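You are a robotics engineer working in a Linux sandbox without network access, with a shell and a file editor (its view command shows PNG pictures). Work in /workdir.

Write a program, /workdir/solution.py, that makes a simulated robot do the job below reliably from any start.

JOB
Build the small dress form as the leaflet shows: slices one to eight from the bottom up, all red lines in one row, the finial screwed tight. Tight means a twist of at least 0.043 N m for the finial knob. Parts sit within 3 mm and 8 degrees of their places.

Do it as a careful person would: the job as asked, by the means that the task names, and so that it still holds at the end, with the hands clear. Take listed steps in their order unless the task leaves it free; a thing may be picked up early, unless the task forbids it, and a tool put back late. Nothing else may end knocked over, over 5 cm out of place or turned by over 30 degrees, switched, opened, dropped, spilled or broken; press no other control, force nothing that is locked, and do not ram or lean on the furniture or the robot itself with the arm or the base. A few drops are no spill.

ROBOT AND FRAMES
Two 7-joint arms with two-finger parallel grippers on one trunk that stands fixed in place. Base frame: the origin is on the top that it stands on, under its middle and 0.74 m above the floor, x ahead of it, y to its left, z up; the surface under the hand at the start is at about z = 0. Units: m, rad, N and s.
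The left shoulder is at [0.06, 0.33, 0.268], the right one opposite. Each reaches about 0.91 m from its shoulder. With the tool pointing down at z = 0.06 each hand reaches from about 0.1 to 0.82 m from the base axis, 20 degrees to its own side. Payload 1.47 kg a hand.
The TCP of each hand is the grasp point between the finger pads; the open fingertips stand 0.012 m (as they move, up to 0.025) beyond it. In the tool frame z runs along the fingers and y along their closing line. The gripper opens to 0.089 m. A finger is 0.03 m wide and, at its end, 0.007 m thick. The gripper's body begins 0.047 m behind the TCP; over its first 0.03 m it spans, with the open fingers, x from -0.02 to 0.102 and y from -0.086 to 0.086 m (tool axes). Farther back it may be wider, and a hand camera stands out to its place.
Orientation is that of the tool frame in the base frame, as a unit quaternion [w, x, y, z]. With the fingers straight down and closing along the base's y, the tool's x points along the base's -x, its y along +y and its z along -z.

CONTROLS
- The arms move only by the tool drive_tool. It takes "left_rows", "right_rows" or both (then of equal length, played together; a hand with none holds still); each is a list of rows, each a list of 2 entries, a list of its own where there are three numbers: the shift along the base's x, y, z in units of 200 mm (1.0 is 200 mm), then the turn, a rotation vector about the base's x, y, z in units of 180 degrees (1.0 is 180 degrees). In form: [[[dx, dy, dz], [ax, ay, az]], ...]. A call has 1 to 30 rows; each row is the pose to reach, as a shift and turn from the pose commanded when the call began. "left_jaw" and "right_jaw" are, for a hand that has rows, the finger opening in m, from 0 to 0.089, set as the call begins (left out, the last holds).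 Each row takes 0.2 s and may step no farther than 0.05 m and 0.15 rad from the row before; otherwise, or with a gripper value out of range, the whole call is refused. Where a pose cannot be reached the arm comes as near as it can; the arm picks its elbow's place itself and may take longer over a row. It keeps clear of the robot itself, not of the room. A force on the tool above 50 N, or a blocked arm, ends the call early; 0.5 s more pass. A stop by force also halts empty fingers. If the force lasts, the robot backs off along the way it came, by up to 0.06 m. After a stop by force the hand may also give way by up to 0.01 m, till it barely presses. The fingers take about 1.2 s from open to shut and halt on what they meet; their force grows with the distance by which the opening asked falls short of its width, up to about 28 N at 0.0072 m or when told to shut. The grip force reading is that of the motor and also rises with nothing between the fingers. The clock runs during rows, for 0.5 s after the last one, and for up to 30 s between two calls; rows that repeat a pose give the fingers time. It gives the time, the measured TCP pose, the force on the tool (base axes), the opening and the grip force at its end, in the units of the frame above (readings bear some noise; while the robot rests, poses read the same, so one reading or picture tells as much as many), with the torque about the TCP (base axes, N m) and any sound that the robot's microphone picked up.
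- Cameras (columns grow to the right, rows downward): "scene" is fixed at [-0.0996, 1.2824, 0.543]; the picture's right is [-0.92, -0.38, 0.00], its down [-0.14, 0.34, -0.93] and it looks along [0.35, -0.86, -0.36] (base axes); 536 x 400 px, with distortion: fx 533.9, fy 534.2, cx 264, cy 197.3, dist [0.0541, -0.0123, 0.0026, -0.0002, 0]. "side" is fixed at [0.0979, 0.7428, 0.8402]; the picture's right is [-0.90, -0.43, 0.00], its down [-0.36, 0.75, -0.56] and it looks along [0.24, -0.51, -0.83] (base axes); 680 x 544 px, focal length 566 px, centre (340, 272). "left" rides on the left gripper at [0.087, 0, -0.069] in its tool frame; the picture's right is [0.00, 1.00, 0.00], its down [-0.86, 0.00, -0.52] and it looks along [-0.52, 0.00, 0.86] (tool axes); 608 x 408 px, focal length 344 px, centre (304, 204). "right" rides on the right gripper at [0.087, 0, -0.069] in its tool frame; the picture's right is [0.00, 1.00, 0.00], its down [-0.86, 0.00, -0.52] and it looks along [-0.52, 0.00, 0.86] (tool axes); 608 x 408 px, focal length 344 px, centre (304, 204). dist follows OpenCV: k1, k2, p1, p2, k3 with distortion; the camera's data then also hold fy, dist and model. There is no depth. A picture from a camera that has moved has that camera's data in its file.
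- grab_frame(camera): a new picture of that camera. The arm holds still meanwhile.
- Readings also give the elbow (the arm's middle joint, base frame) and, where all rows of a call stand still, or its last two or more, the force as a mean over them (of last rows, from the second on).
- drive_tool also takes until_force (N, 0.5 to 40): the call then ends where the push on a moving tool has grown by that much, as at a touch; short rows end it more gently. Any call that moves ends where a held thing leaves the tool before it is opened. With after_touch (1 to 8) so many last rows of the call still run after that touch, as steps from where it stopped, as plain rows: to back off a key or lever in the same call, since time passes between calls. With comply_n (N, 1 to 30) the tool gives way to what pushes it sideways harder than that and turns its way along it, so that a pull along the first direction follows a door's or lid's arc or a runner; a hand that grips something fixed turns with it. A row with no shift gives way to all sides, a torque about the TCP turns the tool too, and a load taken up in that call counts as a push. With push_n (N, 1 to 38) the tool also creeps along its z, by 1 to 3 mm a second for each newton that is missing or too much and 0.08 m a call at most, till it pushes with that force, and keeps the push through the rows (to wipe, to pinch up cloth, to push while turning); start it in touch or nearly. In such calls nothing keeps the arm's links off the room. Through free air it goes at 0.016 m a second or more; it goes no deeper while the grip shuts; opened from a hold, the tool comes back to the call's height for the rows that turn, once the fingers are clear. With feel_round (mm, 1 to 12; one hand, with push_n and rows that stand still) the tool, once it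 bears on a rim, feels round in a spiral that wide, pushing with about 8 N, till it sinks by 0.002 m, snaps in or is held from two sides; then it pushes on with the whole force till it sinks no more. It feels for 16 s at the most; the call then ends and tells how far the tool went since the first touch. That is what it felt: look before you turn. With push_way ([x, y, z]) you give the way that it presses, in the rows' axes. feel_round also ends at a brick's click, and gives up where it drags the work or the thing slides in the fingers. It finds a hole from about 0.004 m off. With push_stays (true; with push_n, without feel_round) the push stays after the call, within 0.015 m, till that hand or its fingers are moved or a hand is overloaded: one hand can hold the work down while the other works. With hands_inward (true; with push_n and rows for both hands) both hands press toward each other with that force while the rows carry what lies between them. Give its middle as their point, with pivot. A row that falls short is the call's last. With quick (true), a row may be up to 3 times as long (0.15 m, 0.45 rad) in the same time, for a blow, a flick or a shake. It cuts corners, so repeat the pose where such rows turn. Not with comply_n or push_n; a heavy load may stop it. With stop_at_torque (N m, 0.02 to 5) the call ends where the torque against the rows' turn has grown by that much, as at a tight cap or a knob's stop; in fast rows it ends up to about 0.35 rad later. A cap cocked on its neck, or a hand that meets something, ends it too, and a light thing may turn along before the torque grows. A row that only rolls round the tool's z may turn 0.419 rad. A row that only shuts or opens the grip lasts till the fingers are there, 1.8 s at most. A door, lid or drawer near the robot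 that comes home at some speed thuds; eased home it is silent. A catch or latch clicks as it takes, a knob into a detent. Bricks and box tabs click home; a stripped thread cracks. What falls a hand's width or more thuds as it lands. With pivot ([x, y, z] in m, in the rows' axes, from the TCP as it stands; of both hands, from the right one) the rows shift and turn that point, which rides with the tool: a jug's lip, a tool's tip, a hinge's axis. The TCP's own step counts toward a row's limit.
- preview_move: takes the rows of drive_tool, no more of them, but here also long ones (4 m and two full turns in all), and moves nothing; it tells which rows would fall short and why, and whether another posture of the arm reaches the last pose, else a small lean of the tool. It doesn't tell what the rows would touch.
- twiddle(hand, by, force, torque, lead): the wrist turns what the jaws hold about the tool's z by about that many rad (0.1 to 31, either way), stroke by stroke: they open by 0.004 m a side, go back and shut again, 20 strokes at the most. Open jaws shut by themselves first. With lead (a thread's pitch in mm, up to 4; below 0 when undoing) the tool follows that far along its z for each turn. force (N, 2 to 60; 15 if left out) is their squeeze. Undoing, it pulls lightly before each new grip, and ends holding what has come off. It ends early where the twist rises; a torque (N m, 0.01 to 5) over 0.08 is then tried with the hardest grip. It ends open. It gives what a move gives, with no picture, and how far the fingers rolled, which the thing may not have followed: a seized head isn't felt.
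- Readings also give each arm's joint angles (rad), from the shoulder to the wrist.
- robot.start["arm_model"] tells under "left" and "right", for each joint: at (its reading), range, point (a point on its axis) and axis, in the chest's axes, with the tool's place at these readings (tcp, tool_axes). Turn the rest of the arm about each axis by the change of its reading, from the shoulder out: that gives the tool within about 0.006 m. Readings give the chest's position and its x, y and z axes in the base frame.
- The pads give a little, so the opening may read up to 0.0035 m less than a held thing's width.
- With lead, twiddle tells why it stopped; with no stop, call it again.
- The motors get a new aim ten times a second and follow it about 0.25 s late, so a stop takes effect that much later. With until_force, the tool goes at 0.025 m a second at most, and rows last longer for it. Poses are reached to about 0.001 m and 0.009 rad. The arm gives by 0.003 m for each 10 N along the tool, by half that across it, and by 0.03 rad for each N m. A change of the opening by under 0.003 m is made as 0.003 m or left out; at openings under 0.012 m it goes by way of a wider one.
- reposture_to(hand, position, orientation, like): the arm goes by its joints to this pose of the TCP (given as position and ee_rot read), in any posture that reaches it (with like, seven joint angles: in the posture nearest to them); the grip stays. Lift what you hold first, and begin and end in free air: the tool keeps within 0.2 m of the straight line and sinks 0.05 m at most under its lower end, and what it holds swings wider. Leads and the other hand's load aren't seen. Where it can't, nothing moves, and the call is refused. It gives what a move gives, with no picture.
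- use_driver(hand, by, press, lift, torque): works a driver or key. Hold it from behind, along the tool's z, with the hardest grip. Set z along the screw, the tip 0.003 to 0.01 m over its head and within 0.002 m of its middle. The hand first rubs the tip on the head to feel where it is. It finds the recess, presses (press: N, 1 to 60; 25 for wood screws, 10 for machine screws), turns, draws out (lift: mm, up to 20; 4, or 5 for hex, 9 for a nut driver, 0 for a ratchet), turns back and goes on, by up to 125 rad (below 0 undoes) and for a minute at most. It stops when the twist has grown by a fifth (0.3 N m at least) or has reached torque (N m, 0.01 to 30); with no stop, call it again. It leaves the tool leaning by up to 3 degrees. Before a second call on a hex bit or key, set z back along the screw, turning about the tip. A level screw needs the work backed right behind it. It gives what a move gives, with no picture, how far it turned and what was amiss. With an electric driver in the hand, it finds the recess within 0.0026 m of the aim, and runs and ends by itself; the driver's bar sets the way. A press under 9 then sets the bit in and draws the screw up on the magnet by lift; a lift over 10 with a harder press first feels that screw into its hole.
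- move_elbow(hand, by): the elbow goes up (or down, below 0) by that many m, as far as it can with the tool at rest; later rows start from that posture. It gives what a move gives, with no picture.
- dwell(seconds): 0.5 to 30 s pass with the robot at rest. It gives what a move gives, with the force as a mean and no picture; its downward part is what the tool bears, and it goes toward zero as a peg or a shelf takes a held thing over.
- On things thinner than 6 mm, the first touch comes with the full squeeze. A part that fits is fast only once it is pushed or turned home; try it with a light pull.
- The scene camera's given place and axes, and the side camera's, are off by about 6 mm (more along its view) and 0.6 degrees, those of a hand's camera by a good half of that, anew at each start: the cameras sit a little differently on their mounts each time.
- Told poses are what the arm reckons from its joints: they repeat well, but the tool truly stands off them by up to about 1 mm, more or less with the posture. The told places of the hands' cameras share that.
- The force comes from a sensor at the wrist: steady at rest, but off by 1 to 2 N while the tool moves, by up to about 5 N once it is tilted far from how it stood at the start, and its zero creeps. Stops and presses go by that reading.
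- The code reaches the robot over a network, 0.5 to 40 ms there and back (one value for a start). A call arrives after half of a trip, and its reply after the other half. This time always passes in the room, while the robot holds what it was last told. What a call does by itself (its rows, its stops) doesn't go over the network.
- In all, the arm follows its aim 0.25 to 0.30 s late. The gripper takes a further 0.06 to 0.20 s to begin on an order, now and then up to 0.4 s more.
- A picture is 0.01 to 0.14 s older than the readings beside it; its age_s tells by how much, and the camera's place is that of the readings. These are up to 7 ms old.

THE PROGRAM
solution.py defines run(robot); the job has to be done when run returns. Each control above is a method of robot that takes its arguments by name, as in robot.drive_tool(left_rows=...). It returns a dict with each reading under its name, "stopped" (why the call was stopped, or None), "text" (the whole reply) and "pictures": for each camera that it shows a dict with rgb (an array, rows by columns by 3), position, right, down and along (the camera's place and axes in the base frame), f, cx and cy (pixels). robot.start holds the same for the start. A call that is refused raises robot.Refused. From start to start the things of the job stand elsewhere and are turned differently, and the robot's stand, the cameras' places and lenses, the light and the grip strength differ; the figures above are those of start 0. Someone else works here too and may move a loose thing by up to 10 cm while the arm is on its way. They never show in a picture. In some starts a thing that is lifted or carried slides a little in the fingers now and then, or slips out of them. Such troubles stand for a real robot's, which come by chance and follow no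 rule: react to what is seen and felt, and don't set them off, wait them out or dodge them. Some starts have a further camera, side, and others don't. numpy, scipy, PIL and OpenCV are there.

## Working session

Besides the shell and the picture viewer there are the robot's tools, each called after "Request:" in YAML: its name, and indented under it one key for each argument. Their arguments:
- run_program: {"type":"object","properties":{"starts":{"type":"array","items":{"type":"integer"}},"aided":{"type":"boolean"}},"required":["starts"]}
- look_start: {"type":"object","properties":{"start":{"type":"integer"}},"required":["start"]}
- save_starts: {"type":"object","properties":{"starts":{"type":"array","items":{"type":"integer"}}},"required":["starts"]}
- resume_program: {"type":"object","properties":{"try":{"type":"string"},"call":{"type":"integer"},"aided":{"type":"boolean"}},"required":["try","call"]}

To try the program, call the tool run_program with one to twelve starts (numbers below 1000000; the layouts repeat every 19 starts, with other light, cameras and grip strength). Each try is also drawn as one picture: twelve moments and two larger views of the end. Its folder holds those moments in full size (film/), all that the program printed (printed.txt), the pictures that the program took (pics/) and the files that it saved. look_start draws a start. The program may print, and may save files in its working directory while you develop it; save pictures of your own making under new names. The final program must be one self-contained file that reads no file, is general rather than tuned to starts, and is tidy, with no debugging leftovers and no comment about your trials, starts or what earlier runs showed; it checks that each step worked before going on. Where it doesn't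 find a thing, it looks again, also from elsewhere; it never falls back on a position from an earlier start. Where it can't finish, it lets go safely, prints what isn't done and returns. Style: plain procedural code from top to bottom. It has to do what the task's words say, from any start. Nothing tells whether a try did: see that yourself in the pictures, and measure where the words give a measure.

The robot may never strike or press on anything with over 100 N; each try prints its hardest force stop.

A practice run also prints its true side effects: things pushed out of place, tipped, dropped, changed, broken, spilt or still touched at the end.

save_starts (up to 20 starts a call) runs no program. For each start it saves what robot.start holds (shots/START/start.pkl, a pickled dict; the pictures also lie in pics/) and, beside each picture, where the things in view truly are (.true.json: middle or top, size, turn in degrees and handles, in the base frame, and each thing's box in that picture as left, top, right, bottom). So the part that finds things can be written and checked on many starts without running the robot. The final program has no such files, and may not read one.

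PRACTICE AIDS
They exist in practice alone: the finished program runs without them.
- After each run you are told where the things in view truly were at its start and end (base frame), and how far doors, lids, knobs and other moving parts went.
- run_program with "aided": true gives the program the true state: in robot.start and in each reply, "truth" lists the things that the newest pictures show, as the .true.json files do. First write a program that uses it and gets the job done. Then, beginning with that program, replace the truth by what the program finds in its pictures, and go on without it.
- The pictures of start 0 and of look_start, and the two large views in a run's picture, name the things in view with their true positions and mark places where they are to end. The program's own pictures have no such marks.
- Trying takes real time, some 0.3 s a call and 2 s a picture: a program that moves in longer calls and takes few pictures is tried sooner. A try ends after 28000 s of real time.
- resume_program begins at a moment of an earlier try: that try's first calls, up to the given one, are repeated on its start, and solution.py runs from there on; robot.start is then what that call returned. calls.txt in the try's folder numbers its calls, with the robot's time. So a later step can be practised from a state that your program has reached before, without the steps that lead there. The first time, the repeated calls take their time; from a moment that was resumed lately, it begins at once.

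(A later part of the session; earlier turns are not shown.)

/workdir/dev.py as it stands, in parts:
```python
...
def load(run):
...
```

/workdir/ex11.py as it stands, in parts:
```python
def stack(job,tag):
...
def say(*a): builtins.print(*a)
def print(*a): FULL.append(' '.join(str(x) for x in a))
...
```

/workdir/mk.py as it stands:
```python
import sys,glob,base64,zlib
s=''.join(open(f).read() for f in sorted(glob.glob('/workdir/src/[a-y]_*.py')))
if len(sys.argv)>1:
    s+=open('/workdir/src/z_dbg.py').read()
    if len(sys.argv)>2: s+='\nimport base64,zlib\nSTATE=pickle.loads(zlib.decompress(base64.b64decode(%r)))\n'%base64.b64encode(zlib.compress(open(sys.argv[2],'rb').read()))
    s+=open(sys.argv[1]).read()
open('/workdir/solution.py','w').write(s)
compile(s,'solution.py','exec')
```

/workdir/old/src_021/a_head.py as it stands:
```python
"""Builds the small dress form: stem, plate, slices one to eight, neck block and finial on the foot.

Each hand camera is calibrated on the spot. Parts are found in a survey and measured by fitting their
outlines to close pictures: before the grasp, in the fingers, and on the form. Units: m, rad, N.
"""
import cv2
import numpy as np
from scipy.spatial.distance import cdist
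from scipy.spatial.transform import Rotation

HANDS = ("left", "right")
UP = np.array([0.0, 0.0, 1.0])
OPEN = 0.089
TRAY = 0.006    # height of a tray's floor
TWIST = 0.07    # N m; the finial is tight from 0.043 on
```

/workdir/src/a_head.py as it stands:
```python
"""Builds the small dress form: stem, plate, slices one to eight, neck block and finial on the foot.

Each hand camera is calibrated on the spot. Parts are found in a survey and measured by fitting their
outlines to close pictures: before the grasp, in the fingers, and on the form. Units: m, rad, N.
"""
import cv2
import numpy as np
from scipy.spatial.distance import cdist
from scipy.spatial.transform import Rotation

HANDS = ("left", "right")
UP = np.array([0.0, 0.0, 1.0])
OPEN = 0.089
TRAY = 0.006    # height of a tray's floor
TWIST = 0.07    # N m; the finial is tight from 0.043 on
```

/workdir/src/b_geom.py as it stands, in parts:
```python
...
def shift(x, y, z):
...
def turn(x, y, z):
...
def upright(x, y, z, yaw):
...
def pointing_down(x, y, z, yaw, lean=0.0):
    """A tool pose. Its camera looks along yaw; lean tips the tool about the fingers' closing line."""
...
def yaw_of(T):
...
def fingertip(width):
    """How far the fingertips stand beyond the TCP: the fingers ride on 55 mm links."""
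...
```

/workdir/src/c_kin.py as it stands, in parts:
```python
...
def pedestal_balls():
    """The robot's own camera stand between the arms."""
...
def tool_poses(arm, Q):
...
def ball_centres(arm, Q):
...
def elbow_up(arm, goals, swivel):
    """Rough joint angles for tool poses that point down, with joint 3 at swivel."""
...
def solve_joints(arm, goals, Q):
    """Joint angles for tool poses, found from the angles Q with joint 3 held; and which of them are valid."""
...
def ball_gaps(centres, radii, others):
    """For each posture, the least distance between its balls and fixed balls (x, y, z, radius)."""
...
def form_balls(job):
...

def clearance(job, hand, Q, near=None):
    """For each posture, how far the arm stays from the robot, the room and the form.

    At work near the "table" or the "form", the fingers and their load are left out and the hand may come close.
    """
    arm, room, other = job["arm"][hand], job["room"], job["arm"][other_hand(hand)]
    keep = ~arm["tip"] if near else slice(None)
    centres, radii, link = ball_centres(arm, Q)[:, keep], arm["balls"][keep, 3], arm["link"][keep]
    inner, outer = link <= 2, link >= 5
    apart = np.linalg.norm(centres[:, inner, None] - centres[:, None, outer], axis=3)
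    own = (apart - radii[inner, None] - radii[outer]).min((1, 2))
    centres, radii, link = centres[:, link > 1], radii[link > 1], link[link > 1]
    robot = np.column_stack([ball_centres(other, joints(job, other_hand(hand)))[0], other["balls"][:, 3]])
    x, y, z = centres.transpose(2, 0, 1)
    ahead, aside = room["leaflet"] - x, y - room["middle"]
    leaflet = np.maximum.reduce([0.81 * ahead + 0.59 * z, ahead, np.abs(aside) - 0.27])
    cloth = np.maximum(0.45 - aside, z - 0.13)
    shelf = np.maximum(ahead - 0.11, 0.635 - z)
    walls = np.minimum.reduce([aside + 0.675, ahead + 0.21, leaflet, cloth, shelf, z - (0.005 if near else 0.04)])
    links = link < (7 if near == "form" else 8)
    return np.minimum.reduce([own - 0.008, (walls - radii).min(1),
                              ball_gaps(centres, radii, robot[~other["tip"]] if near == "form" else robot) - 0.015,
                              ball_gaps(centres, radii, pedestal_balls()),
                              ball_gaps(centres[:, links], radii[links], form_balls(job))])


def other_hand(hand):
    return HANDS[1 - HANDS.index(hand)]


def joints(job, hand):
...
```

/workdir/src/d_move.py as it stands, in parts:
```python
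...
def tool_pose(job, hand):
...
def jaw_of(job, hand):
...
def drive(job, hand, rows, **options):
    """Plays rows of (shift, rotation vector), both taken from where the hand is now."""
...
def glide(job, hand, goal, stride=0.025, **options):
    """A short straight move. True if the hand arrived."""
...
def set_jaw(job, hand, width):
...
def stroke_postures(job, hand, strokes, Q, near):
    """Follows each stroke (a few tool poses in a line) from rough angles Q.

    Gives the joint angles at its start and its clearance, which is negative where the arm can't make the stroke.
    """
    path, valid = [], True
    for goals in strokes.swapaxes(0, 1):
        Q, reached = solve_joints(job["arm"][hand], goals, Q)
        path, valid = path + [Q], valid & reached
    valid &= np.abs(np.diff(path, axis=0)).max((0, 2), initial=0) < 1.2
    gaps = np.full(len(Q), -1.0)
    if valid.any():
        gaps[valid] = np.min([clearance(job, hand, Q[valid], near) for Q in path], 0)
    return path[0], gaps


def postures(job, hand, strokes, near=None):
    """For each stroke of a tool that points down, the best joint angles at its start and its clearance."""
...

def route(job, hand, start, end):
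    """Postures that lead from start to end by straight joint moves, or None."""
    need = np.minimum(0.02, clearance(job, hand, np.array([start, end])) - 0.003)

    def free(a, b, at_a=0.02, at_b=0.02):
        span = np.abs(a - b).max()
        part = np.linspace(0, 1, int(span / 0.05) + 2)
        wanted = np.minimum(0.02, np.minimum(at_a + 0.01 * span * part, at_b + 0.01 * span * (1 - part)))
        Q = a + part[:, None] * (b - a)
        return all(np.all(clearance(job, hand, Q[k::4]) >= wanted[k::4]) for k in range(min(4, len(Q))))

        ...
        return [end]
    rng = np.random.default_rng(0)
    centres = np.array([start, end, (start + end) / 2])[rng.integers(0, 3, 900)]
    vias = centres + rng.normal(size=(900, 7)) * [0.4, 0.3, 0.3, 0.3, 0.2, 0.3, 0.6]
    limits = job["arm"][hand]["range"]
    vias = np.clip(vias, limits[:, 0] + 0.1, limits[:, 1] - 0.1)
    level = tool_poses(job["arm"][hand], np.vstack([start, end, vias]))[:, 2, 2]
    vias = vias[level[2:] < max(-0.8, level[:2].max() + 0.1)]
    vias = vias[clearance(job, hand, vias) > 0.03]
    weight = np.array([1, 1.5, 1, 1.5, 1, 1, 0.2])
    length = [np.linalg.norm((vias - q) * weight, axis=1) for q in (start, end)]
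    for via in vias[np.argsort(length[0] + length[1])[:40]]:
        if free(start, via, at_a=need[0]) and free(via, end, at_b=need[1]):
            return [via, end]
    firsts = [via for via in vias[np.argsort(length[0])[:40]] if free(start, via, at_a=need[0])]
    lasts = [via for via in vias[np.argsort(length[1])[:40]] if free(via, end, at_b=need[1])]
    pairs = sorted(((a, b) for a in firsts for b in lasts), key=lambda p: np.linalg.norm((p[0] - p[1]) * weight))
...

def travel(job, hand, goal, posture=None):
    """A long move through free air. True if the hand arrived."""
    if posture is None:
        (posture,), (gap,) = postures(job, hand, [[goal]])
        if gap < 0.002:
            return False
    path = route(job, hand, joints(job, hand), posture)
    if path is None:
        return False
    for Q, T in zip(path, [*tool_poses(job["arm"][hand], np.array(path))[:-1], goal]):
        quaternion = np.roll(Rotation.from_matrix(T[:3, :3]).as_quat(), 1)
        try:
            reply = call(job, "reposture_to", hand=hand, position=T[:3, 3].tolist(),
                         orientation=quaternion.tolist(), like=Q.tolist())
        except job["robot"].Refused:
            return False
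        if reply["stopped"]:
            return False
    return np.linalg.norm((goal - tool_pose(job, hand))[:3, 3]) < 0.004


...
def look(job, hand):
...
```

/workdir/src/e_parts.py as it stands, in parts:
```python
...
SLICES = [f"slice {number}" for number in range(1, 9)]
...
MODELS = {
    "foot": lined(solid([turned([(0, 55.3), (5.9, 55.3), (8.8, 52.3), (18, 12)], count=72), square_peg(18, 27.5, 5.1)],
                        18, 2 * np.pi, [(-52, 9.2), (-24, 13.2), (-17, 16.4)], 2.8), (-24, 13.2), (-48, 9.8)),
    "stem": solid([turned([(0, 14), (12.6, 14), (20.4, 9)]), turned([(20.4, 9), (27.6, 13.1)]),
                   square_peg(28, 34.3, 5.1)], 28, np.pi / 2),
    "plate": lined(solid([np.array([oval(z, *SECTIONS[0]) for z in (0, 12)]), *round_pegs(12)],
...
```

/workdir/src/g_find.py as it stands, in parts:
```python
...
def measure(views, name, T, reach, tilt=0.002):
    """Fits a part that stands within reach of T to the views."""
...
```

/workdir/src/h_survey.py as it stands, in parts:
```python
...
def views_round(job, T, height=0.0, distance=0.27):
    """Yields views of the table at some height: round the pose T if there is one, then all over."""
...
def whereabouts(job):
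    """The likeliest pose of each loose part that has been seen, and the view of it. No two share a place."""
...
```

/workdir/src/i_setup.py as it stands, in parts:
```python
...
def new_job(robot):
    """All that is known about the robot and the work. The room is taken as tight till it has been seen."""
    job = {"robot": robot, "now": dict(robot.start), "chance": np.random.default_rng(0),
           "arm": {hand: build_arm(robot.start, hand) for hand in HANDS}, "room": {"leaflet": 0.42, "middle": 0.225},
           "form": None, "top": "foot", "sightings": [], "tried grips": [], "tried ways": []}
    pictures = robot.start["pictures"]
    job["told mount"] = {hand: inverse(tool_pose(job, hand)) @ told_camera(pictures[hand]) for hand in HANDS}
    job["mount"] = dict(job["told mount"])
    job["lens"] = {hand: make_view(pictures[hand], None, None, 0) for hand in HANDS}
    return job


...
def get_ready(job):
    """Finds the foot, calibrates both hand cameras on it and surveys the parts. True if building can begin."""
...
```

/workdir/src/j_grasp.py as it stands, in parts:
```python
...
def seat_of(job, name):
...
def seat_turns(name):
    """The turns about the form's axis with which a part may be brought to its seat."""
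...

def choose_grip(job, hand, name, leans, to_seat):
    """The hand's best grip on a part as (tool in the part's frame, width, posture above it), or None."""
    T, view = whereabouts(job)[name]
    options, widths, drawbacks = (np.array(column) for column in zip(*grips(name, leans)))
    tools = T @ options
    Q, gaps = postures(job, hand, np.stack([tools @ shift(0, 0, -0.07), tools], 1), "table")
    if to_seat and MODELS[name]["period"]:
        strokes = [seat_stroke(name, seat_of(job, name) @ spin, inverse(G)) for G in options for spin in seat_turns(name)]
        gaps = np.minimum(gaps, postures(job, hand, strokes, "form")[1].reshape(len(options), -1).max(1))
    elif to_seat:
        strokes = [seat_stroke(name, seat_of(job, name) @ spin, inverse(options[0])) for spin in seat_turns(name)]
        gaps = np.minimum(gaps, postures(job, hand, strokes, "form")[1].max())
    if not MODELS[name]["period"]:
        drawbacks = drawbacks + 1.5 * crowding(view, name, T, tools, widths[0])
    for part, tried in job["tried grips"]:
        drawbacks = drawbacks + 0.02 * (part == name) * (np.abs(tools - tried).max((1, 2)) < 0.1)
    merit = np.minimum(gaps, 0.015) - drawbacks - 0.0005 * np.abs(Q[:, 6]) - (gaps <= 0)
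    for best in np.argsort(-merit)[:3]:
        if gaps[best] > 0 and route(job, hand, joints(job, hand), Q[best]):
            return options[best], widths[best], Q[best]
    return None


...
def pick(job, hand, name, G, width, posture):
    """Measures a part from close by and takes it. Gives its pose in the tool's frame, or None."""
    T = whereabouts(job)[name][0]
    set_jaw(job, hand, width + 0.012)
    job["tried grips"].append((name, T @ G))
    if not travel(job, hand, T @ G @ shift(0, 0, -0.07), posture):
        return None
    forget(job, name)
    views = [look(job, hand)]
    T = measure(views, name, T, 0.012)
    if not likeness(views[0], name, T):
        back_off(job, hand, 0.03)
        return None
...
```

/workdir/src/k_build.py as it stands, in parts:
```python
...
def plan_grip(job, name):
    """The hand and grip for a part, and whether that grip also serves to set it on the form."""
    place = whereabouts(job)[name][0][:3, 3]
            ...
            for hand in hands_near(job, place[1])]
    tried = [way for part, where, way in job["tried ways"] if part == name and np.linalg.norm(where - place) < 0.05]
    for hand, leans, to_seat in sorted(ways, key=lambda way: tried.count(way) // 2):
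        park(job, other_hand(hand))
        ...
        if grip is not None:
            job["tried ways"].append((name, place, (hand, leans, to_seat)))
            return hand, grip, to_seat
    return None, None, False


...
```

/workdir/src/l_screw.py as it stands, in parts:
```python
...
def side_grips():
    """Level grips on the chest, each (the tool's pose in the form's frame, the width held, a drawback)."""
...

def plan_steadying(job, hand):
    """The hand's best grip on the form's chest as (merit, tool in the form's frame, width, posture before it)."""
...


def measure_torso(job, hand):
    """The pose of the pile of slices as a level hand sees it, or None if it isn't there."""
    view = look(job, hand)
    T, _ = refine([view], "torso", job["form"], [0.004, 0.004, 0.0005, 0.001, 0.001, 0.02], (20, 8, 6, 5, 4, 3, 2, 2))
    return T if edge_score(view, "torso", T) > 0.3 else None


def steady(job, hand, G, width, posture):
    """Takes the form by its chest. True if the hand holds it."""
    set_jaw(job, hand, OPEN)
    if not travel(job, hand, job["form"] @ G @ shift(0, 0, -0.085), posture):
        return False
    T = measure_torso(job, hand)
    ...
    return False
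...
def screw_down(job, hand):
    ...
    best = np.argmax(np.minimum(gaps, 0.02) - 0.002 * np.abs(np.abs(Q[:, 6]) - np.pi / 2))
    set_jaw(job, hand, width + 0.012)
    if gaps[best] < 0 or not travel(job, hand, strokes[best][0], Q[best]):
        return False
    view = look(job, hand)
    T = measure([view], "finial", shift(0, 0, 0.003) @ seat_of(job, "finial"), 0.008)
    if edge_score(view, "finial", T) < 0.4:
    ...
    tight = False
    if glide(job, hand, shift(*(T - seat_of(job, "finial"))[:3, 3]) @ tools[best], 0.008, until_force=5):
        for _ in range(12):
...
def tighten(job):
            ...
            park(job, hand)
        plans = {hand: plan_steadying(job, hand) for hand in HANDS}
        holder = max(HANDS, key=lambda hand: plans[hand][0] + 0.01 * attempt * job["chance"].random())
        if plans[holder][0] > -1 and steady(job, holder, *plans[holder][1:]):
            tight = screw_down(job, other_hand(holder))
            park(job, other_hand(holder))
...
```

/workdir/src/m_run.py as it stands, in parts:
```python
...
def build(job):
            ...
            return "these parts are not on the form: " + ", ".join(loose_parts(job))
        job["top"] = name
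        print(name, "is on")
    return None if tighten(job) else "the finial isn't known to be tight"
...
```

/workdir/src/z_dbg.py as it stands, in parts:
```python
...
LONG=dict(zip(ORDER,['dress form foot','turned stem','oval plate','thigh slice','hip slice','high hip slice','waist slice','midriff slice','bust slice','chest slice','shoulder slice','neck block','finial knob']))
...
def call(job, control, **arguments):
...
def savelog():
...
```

```bash
cd /workdir; python3 - <<'E'
def sub(f,a,b):
    s=open('src/'+f).read(); assert s.count(a)==1,(f,a,s.count(a)); open('src/'+f,'w').write(s.replace(a,b))
s=open('src/c_kin.py').read()
i=s.index('def clearance('); j=s.index('def other_hand')
s=s[:i]+'''def clearances(job, hand, Q, near=None):
    """For each posture, how far the arm stays from itself, from each thing of the room and from the form.

    At work near the "table" or the "form", the fingers and their load are left out and the hand may come close.
    """
    arm, room, other = job["arm"][hand], job["room"], job["arm"][other_hand(hand)]
    keep = ~arm["tip"] if near else slice(None)
    centres, radii, link = ball_centres(arm, Q)[:, keep], arm["balls"][keep, 3], arm["link"][keep]
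    inner, outer = link <= 2, link >= 5
    apart = np.linalg.norm(centres[:, inner, None] - centres[:, None, outer], axis=3)
    own = (apart - radii[inner, None] - radii[outer]).min((1, 2))
    centres, radii, link = centres[:, link > 1], radii[link > 1], link[link > 1]
    robot = np.column_stack([ball_centres(other, joints(job, other_hand(hand)))[0], other["balls"][:, 3]])
    x, y, z = centres.transpose(2, 0, 1)
    ahead, aside = room["leaflet"] - x, y - room["middle"]
    leaflet = np.maximum.reduce([0.81 * ahead + 0.59 * z, ahead, np.abs(aside) - 0.27])
    cloth = np.maximum(0.45 - aside, z - 0.13)
    shelf = np.maximum(ahead - 0.11, 0.635 - z)
    walls = np.array([aside + WALL, ahead + 0.21, leaflet, cloth, shelf, z - (0.005 if near else 0.04)])
    links = link < (7 if near == "form" else 8)
    return np.column_stack([own - 0.008, *(walls - radii).min(2),
                            ball_gaps(centres, radii, robot[~other["tip"]] if near == "form" else robot) - 0.015,
                            ball_gaps(centres, radii, pedestal_balls()),
                            ball_gaps(centres[:, links], radii[links], form_balls(job))])


'''+s[j:]
open('src/c_kin.py','w').write(s)
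sub('a_head.py','TWIST =','WALL = 0.675    # how far the wall may stand to the right of the work\nTWIST =')
sub('d_move.py','np.min([clearance(job, hand, Q[valid], near) for Q in path], 0)','np.min([clearances(job, hand, Q[valid], near) for Q in path], (0, 2))')
sub('d_move.py','need = np.minimum(0.02, clearance(job','need = np.minimum(0.02, clearances(job')
sub('d_move.py','''        part = np.linspace(0, 1, int(span / 0.05) + 2)
''','''        part = np.linspace(0, 1, int(span / 0.05) + 2)[:, None]
''')
sub('d_move.py','''        Q = a + part[:, None] * (b - a)
        return all(np.all(clearance(job''','''        Q = a + part * (b - a)
        return all(np.all(clearances(job''')
sub('d_move.py','vias[clearance(job, hand, vias) > 0.03]','vias[clearances(job, hand, vias).min(1) > 0.03]')
sub('i_setup.py','''    pictures = robot.start["pictures"]
''','''    arm, pictures = job["arm"]["right"], robot.start["pictures"]
    reached = np.min(ball_centres(arm, joints(job, "right"))[0, :, 1] - arm["balls"][:, 3])
    job["room"] = {"leaflet": 0.42, "middle": min(0.225, reached + WALL - 0.01)}
''')
sub('i_setup.py',''' "room": {"leaflet": 0.42, "middle": 0.225},''','')
E
cat > t15.py <<'E'
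from dev import *
np.set_printoptions(suppress=True,precision=3,linewidth=200)
def job_at(run,n,part='finial'):
    st=pickle.load(open(f'runs/{run}/st_{part}.pkl','rb')); L=load(run); l=[l for l in L if l['n']<=n][-1]
    return {**st,'now':dict(l['read']),'chance':np.random.default_rng(0),'top':'finial'}
def setq(job,h,Q): job['now'][h+'_joint angles']=Q
def parked(job):
    for h,side in (('left',1),('right',-1)):
        for x, y, z in ((0.36, 0.42, 0.28), (0.3, 0.36, 0.3), (0.4, 0.32, 0.3)):
            (Q,),(g,)=postures(job,h,[[pointing_down(x, np.clip(job["room"]["middle"] + side * y, -0.55, 0.58), z, np.pi)]])
            if g>0.002: setq(job,h,Q); break
if __name__=='__main__':
  for run in ('022_start67','022_start70'):
    job=job_at(run,1000); parked(job); print(run,job['room'],job['form'][:2,3],np.degrees(yaw_of(job['form'])))
    for h in HANDS:
        print(joints(job,h))
        for k in range(3):
            m,G,w,Q=plan_steadying(job,h); T=tool_poses(job['arm'][h],Q)[0]
            t=time.time(); r=route(job,h,joints(job,h),Q)
            print(h,round(m,4),w,Q,T[:3,3],T[:3,2],clearances(job,h,Q[None])[0],None if r is None else len(r),round(time.time()-t,1))
E
python3 t15.py
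```

```text
022_start67 {'leaflet': np.float64(0.516288751741508), 'middle': np.float64(0.0052892596084018586)} [0.388 0.009] -155.1592183928036
[-0.308 -0.563  0.     2.405 -0.     1.299 -0.308]
left 0.0196 0.0547 [ 1.232  0.561  0.361  2.094 -1.294  1.922 -0.428] [ 0.303 -0.025  0.166] [0.907 0.42  0.   ] [ 0.184  0.491  0.366  0.213  0.102  0.191  0.01   0.049  0.026 -0.007] None 0.5
left 0.0195 0.0547 [ 1.106  0.594  0.503  2.09  -1.336  1.99  -0.412] [ 0.303 -0.025  0.166] [0.907 0.42  0.   ] [ 0.182  0.491  0.366  0.213  0.111  0.173  0.01   0.049  0.027 -0.007] None 0.4
left 0.0196 0.0547 [ 1.2    0.568  0.397  2.093 -1.304  1.939 -0.424] [ 0.303 -0.025  0.166] [0.907 0.42  0.   ] [ 0.184  0.491  0.366  0.213  0.105  0.187  0.01   0.049  0.026 -0.007] None 0.4
[-0.275 -0.574  0.     2.413  0.     1.303 -0.275]
right 0.0198 0.0547 [ 0.734 -0.015  0.711  2.957 -2.12   1.459 -0.161] [ 0.303 -0.025  0.166] [0.907 0.42  0.   ] [ 0.027  0.288  0.366  0.213  0.422  0.235  0.01   0.217  0.069 -0.007] None 0.6
right 0.0198 0.0547 [ 0.892 -0.014  0.552  2.958 -2.122  1.461 -0.162] [ 0.303 -0.025  0.166] [ 0.907  0.42  -0.   ] [ 0.038  0.287  0.366  0.213  0.422  0.234  0.01   0.217  0.069 -0.007] None 0.6
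right 0.0198 0.0547 [ 0.721 -0.016  0.724  2.957 -2.12   1.458 -0.161] [ 0.303 -0.025  0.166] [0.907 0.42  0.   ] [ 0.026  0.288  0.366  0.213  0.422  0.235  0.01   0.217  0.069 -0.007] None 0.6
022_start70 {'leaflet': np.float64(0.5232493981013955), 'middle': np.float64(0.014391111675182635)} [0.351 0.014] -15.260616990218779
[-0.335 -0.552  0.     2.398  0.     1.296 -0.334]
left 0.0198 0.0547 [ 1.591  0.057  0.124  2.867 -1.691  1.551 -0.218] [0.262 0.033 0.166] [ 0.965 -0.263  0.   ] [ 0.064  0.623  0.417  0.252  0.09   0.254  0.01   0.198  0.037 -0.007] None 0.5
left 0.0198 0.0547 [ 1.571  0.057  0.145  2.867 -1.691  1.552 -0.218] [0.262 0.033 0.166] [ 0.965 -0.263  0.   ] [ 0.064  0.623  0.417  0.252  0.09   0.253  0.01   0.198  0.037 -0.007] None 0.6
left 0.0198 0.0547 [ 1.669  0.056  0.047  2.867 -1.689  1.547 -0.217] [0.262 0.033 0.166] [ 0.965 -0.263  0.   ] [ 0.064  0.623  0.417  0.252  0.09   0.255  0.01   0.198  0.037 -0.007] None 0.5
[-0.247 -0.583  0.     2.419 -0.     1.306 -0.247]
right 0.016 0.073 [-0.235  0.086  0.33   2.936  1.926  1.501  0.106] [ 0.327 -0.074  0.15 ] [0.263 0.965 0.   ] [ 0.061  0.222  0.335  0.185  0.485  0.138 -0.006  0.308  0.176 -0.007] 1 0.0
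right 0.016 0.073 [-0.25   0.087  0.345  2.936  1.926  1.5    0.106] [ 0.327 -0.074  0.15 ] [0.263 0.965 0.   ] [ 0.06   0.222  0.335  0.185  0.485  0.138 -0.006  0.308  0.176 -0.007] 1 0.0
right 0.0159 0.073 [-0.102 -0.297  0.361  2.994  1.993  1.269  0.441] [ 0.328 -0.073  0.168] [ 0.258  0.946 -0.199] [ 0.049  0.247  0.334  0.202  0.484  0.195  0.03   0.303  0.185 -0.011] 1 0.0
```

```bash
cd /workdir; python3 - <<'E'
def sub(f,a,b):
    s=open('src/'+f).read(); assert s.count(a)==1,(f,a,s.count(a)); open('src/'+f,'w').write(s.replace(a,b))
s=open('src/d_move.py').read()
i=s.index('def route('); j=s.index('def travel')
s=s[:i]+'''def is_free(job, hand, a, b, at_a=0.02, at_b=0.02):
    """Whether the straight joint move from a to b keeps clear; at its ends it may come as close as they say."""
    span = np.abs(a - b).max()
    part = np.linspace(0, 1, int(span / 0.05) + 2)[:, None]
    wanted = np.minimum(0.02, np.minimum(at_a + 0.01 * span * part, at_b + 0.01 * span * (1 - part)))
    Q = a + part * (b - a)
    return all(np.all(clearances(job, hand, Q[k::4]) >= wanted[k::4]) for k in range(min(4, len(Q))))


def waypoints(job, hand, start, end):
    """Clear postures between two: these with the tool drawn back or lifted, and others picked by chance."""
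    arm, rng = job["arm"][hand], np.random.default_rng(0)
    ends = tool_poses(arm, np.array([start, end]))
    goals = [shift(0, 0, up) @ T @ shift(0, 0, -back) for T in ends for up in (0, 0.05, 0.1, 0.16) for back in (0, 0.06)]
    eased, valid = solve_joints(arm, np.array(goals), np.repeat([start, end], 8, axis=0))
    centres = np.vstack([start, end, (start + end) / 2, eased[valid]])
    vias = centres[rng.integers(0, len(centres), 900)] + rng.normal(size=(900, 7)) * [0.4, 0.3, 0.3, 0.3, 0.2, 0.3, 0.6]
    vias = np.vstack([centres, np.clip(vias, arm["range"][:, 0] + 0.1, arm["range"][:, 1] - 0.1)])
    vias = vias[tool_poses(arm, vias)[:, 2, 2] < max(-0.8, ends[:, 2, 2].max() + 0.1)]
    return vias[clearances(job, hand, vias).min(1) > 0.024]


def route(job, hand, start, end):
    """Postures that lead from start to end by straight joint moves, or None."""
    need = np.minimum(0.02, clearances(job, hand, np.array([start, end])) - 0.003)
    if is_free(job, hand, start, end, *need):
        return [end]
    vias, weight = waypoints(job, hand, start, end), np.array([1, 1.5, 1, 1.5, 1, 1, 0.2])
    length = [np.linalg.norm((vias - q) * weight, axis=1) for q in (start, end)]
    for via in vias[np.argsort(length[0] + length[1])[:40]]:
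        if is_free(job, hand, start, via, at_a=need[0]) and is_free(job, hand, via, end, at_b=need[1]):
            return [via, end]
    firsts = [via for via in vias[np.argsort(length[0])[:40]] if is_free(job, hand, start, via, at_a=need[0])]
    lasts = [via for via in vias[np.argsort(length[1])[:40]] if is_free(job, hand, via, end, at_b=need[1])]
    pairs = sorted(((a, b) for a in firsts for b in lasts), key=lambda p: np.linalg.norm((p[0] - p[1]) * weight))
    for a, b in pairs[::max(1, len(pairs) // 80)]:
        if is_free(job, hand, a, b):
            return [a, b, end]
    return None


def first_reachable(job, hand, Q, merit, valid):
    """Of the few best valid postures, the index of the first that a route leads to; or None."""
    ranked = [k for k in np.argsort(-merit) if valid[k]]
    return next((k for k in ranked[:4] if route(job, hand, joints(job, hand), Q[k])), None)


'''+s[j:]
open('src/d_move.py','w').write(s)
sub('j_grasp.py','''    merit = np.minimum(gaps, 0.015) - drawbacks - 0.0005 * np.abs(Q[:, 6]) - (gaps <= 0)
    for best in np.argsort(-merit)[:3]:
        if gaps[best] > 0 and route(job, hand, joints(job, hand), Q[best]):
            return options[best], widths[best], Q[best]
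    return None
''','''    best = first_reachable(job, hand, Q, np.minimum(gaps, 0.015) - drawbacks - 0.0005 * np.abs(Q[:, 6]), gaps > 0)
    return None if best is None else (options[best], widths[best], Q[best])
''')
s=open('src/l_screw.py').read()
i=s.index('def plan_steadying('); j=s.index('def measure_torso')
s=s[:i]+'''def level_postures(job, hand, strokes, near):
    """Like postures, for a tool that may point any way: each stroke is tried from many rough postures."""
    rng, tries = job["chance"], np.repeat(strokes, 24, axis=0)
    Q = elbow_up(job["arm"][hand], tries[:, 0], rng.uniform(-1.5, 1.5, len(tries)))
    Q, gaps = stroke_postures(job, hand, tries, Q + rng.normal(size=Q.shape) * [0, 0.3, 0, 0.3, 1.5, 0.6, 2], near)
    merit = np.minimum(gaps, 0.025) - 0.001 * np.abs(Q - joints(job, hand)).sum(1)
    best = merit.reshape(-1, 24).argmax(1) + 24 * np.arange(len(strokes))
    return Q[best], gaps[best]


def plan_steadying(job, hand):
    """The hand's best grip on the form's chest as (merit, hand, tool in the form's frame, width, posture), or None."""
    options, widths, drawbacks = (np.array(column) for column in zip(*side_grips()))
    tools = job["form"] @ options
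    Q, gaps = level_postures(job, hand, np.stack([tools @ shift(0, 0, -0.085), tools], 1), "form")
    merit = np.minimum(gaps, 0.025) - drawbacks - 0.001 * np.abs(Q - joints(job, hand)).sum(1) - tried(job, hand, tools)
    best = first_reachable(job, hand, Q, merit, gaps > 0.003)
    return None if best is None else (merit[best], hand, options[best], widths[best], Q[best])


'''+s[j:]
open('src/l_screw.py','w').write(s)
sub('l_screw.py','''        plans = {hand: plan_steadying(job, hand) for hand in HANDS}
        holder = max(HANDS, key=lambda hand: plans[hand][0] + 0.01 * attempt * job["chance"].random())
        if plans[holder][0] > -1 and steady(job, holder, *plans[holder][1:]):
''','''        plans = [plan for plan in (plan_steadying(job, hand) for hand in HANDS) if plan]
        if not plans:
            continue
        _, holder, *grip = max(plans, key=lambda plan: plan[0])
        if steady(job, holder, *grip):
''')
sub('l_screw.py','''    set_jaw(job, hand, OPEN)
    if not travel(job, hand, job["form"] @ G''','''    set_jaw(job, hand, OPEN)
    job["tried grips"].append((hand, job["form"] @ G))
    if not travel(job, hand, job["form"] @ G''')
sub('j_grasp.py','''    for part, tried in job["tried grips"]:
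        drawbacks = drawbacks + 0.02 * (part == name) * (np.abs(tools - tried).max((1, 2)) < 0.1)
    best = first_reachable(job, hand, Q, np.minimum(gaps, 0.015) - drawbacks - 0.0005 * np.abs(Q[:, 6]), gaps > 0)
''','''    merit = np.minimum(gaps, 0.015) - drawbacks - 0.0005 * np.abs(Q[:, 6]) - tried(job, hand, tools)
    best = first_reachable(job, hand, Q, merit, gaps > 0)
''')
sub('j_grasp.py','''def choose_grip(''','''def tried(job, hand, tools):
    """For each tool pose, a drawback that grows each time that this hand has tried it at this step of the job."""
    earlier = [tool for who, tool in job["tried grips"] if who == hand]
    return sum(0.02 * (np.abs(tools - tool).max((1, 2)) < 0.1) for tool in earlier)


def choose_grip(''')
sub('j_grasp.py','job["tried grips"].append((name, T @ G))','job["tried grips"].append((hand, T @ G))')
sub('k_build.py','''    tried = [way for part, where, way in job["tried ways"] if part == name and np.linalg.norm(where - place) < 0.05]
    for hand, leans, to_seat in sorted(ways, key=lambda way: tried.count(way) // 2):''','''    earlier = [way for where, way in job["tried ways"] if np.linalg.norm(where - place) < 0.05]
    for hand, leans, to_seat in sorted(ways, key=lambda way: earlier.count(way) // 2):''')
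sub('k_build.py','append((name, place, (hand','append((place, (hand')
sub('m_run.py','''        job["top"] = name
''','''        job.update({"top": name, "tried grips": [], "tried ways": []})
''')
E
cat > t16.py <<'E'
from t15 import *
# all form places/yaws: can a hand steady, and can the other reach the finial?
rng=np.random.default_rng(int(sys.argv[1]))
job=job_at('022_start67',1000); job['tried grips']=[]
lay=[(0.338,0.162,.581),(0.283,-.095,.616),(.378,.207,.622),(.245,.164,.578),(.278,.213,.619),(.292,.007,.62),(.227,.156,.571),(.214,.01,.52),(.364,-.036,.63),(.276,.216,.521),(.388,.009,.618),(.33,.102,.618),(.351,.104,.616),(.351,.014,.626),(.254,.015,.529),(.345,.114,.625),(.316,.217,.617),(.333,.169,.566),(.363,0,.632)]
bad=0
for k in range(int(sys.argv[2])):
    x,y,l=lay[rng.integers(19)]; job['room']={'leaflet':l-0.105,'middle':y}
    if k%2: x=np.clip(x+rng.uniform(-.09,.09),0.17,l-0.17); y+=rng.uniform(-.03,.03)
    job['form']=upright(x,y,0,rng.uniform(-np.pi,np.pi)); parked(job)
    plans=[p for p in (plan_steadying(job,h) for h in HANDS) if p]
    res='none'
    if plans:
        _,h,G,w,Q=max(plans,key=lambda p:p[0]); o=other_hand(h)
        Q2,ok=solve_joints(job['arm'][h],(job['form']@G)[None],Q[None]); setq(job,h,Q2[0])
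        width = 2 * MODELS["finial"]["radius"]; G = pointing_down(0, 0, 0.007 + fingertip(width), 0)
        tools = [seat_of(job, "finial") @ spin @ G for spin in seat_turns("finial")]
        strokes = [[shift(0, 0, 0.06) @ tool, *(tool @ turn(0, 0, roll) for roll in (0, 1.05, 2.1, 3.15))] for tool in tools]
        Q, gaps = postures(job, o, strokes, "form")
        best = np.argmax(np.minimum(gaps, 0.02) - 0.002 * np.abs(np.abs(Q[:, 6]) - np.pi / 2))
        res='ok' if gaps[best]>=0 and route(job,o,joints(job,o),Q[best]) else 'screw gap %.3f'%gaps[best]
    if res!='ok': bad+=1; print(k,'%.3f %.3f yaw %.0f leaflet %.3f'%(x,y,np.degrees(yaw_of(job['form'])),l-.105),len(plans),res,flush=True)
print('bad',bad)
E
export OMP_NUM_THREADS=1 OPENBLAS_NUM_THREADS=1; time (python3 t16.py 1 120 & python3 t16.py 2 120; wait)
```

```text
6 0.378 0.207 yaw -132 leaflet 0.517 2 screw gap 0.007
29 0.449 0.202 yaw 32 leaflet 0.517 2 screw gap -1.000
29 0.321 0.220 yaw 42 leaflet 0.416 2 screw gap -0.011
33 0.411 0.179 yaw -175 leaflet 0.476 2 screw gap 0.021
39 0.170 0.135 yaw -104 leaflet 0.466 2 screw gap 0.032
45 0.234 0.229 yaw 71 leaflet 0.514 2 screw gap -0.009
47 0.235 0.246 yaw 41 leaflet 0.512 2 screw gap -0.022
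78 0.378 0.207 yaw -46 leaflet 0.517 2 screw gap 0.021
80 0.378 0.207 yaw -40 leaflet 0.517 2 screw gap 0.010
89 0.183 0.165 yaw -128 leaflet 0.473 2 screw gap -0.033
93 0.171 0.143 yaw -164 leaflet 0.473 2 screw gap -0.026
104 0.338 0.162 yaw 138 leaflet 0.476 2 screw gap -0.001
113 0.242 0.240 yaw -141 leaflet 0.514 2 screw gap -0.014
119 0.210 0.232 yaw 67 leaflet 0.514 2 screw gap -0.028
bad 7
117 0.170 0.192 yaw 52 leaflet 0.473 2 screw gap -0.032
bad 8
real	1m14.825s
user	2m22.773s
sys	0m3.512s
```

```bash
cd /workdir; python3 - <<'E'
def sub(f,a,b):
    s=open('src/'+f).read(); assert s.count(a)==1,(f,a,s.count(a)); open('src/'+f,'w').write(s.replace(a,b))
s=open('src/l_screw.py').read()
i=s.index('def plan_steadying('); j=s.index('def measure_torso')
s=s[:i]+'''def supposing(job, hand, Q):
    """The job as it would be with this arm in another posture."""
    return {**job, "now": {**job["now"], hand + "_joint angles": Q}}


def plan_screwing(job, hand):
    """The hand's grip on the finial as (tool pose, posture above it), or None."""
    G = pointing_down(0, 0, 0.007 + fingertip(2 * MODELS["finial"]["radius"]), 0)
    tools = [seat_of(job, "finial") @ spin @ G for spin in seat_turns("finial")]
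    strokes = [[shift(0, 0, 0.06) @ tool, *(tool @ turn(0, 0, roll) for roll in (0, 1.05, 2.1, 3.15))] for tool in tools]
    Q, gaps = postures(job, hand, strokes, "form")
    best = first_reachable(job, hand, Q, np.minimum(gaps, 0.02) - 0.002 * np.abs(np.abs(Q[:, 6]) - np.pi / 2), gaps > 0)
    return None if best is None else (tools[best], Q[best])


def plan_steadying(job):
    """The best grip on the chest that leaves the finial to the other hand: (hand, grip, width, posture), or None."""
    options, widths, drawbacks = (np.array(column) for column in zip(*side_grips()))
    tools, plans = job["form"] @ options, []
    for hand in HANDS:
        Q, gaps = level_postures(job, hand, np.stack([tools @ shift(0, 0, -0.085), tools], 1), "form")
        merit = np.minimum(gaps, 0.025) - drawbacks - 0.001 * np.abs(Q - joints(job, hand)).sum(1) - tried(job, hand, tools)
        plans += [(merit[k], hand, k, Q[k]) for k in np.flatnonzero(gaps > 0.003)]
    for _, hand, k, Q in sorted(plans, key=lambda plan: -plan[0]):
        (gripping,), _ = solve_joints(job["arm"][hand], tools[k:k + 1], Q[None])
        if plan_screwing(supposing(job, hand, gripping), other_hand(hand)) and route(job, hand, joints(job, hand), Q):
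            return hand, options[k], widths[k], Q
    return None


'''+s[j:]
i=s.index('    G = pointing_down(0, 0, 0.007 + fingertip(width), 0)\n'); j=s.index('    view = look(job, hand)\n    T = measure([view], "finial", shift')
s=s[:i]+'''    set_jaw(job, hand, width + 0.012)
    plan = plan_screwing(job, hand)
    if plan is None or not travel(job, hand, shift(0, 0, 0.06) @ plan[0], plan[1]):
        return False
'''+s[j:]
s=s.replace('@ tools[best], 0.008, until_force=5)','@ plan[0], 0.008, until_force=5)')
open('src/l_screw.py','w').write(s)
sub('l_screw.py','''        plans = [plan for plan in (plan_steadying(job, hand) for hand in HANDS) if plan]
        if not plans:
            continue
        _, holder, *grip = max(plans, key=lambda plan: plan[0])
        if steady(job, holder, *grip):
''','''        plan = plan_steadying(job)
        if plan and steady(job, *plan):
            holder = plan[0]
''')
s=open('t16.py').read()
i=s.index('    plans=[p'); j=s.index("    if res!='ok'")
s=s[:i]+"    t=time.time(); p=plan_steadying(job); res='ok' if p and time.time()-t<5 else str(bool(p))+' %.0f s'%(time.time()-t); plans=[]\n"+s[j:]
open('t16.py','w').write(s)
E
export OMP_NUM_THREADS=1 OPENBLAS_NUM_THREADS=1; time (python3 t16.py 1 200 & python3 t16.py 2 200; wait)
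```

```text
bad 0
bad 0
real	1m41.214s
user	3m11.344s
sys	0m4.323s
```

```bash
cd /workdir; cat > ex14.py <<'E'
import builtins
def say(*a): builtins.print(*a)
def print(*a): pass
def run(robot):
    job=new_job(robot); rng=np.random.default_rng(int(abs(robot.start['pictures']['left']['rgb'].sum()))%100000); out=[]
    try:
        if not get_ready(job): return
        for name in ['stem','finial','neck block','plate',*rng.permutation(SLICES)]:
            name=str(name)
            if name not in whereabouts(job): continue
            hand,grip,_=plan_grip(job,name)
            if hand is None or pick(job,hand,name,*grip) is None: continue
            h=rng.choice([0.1,0.18,0.27]); side=1 if hand=='left' else -1
            for k in range(10):
                goal=pointing_down(rng.uniform(0.22,job['room']['leaflet']-0.08),job['room']['middle']+side*rng.uniform(0.0,0.3),h+0.04,rng.uniform(1.5,4.5))
                if travel(job,hand,goal): break
            v=rng.choice([0,0.02,0.04]); a=rng.uniform(0,6.3); d=np.array([np.cos(a),np.sin(a),0])*v
            drive(job,hand,[(d*k,np.zeros(3)) for k in (1,2,3)],**{hand+'_jaw':jaw_of(job,hand)+0.02})
            call(job,'dwell',seconds=1.5); glide(job,hand,shift(0,0,0.25-h)@tool_pose(job,hand)); job['tag']='dropped '+name; look(job,hand)
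            t=[t for t in job['now'].get('truth',[]) if t['name']==LONG[name]]
            if not t: call(job,'grab_frame',camera='scene'); t=[t for t in job['now'].get('truth',[]) if t['name']==LONG[name]]
            out.append('%s h%.2f v%.2f '%(name[:2]+name[-1],h,v)+('d%.2f z%.0f t%d'%(np.hypot(*(np.array(t[0]['centre'][:2])-goal[:2,3])),t[0]['foot_top_z'][0]*1000,t[0]['tilt']) if t else '?'))
        job['tag']='survey'
        for k,view in enumerate(views_round(job,None)):
            if k>=15: break
    finally:
        say(' | '.join(out)); savelog(); pickle.dump({k:v for k,v in job.items() if k in('arm','room','form','top','told mount','mount','n')},open('st.pkl','wb'))
E
python3 mk.py ex14.py
```

```text
(no output)
```

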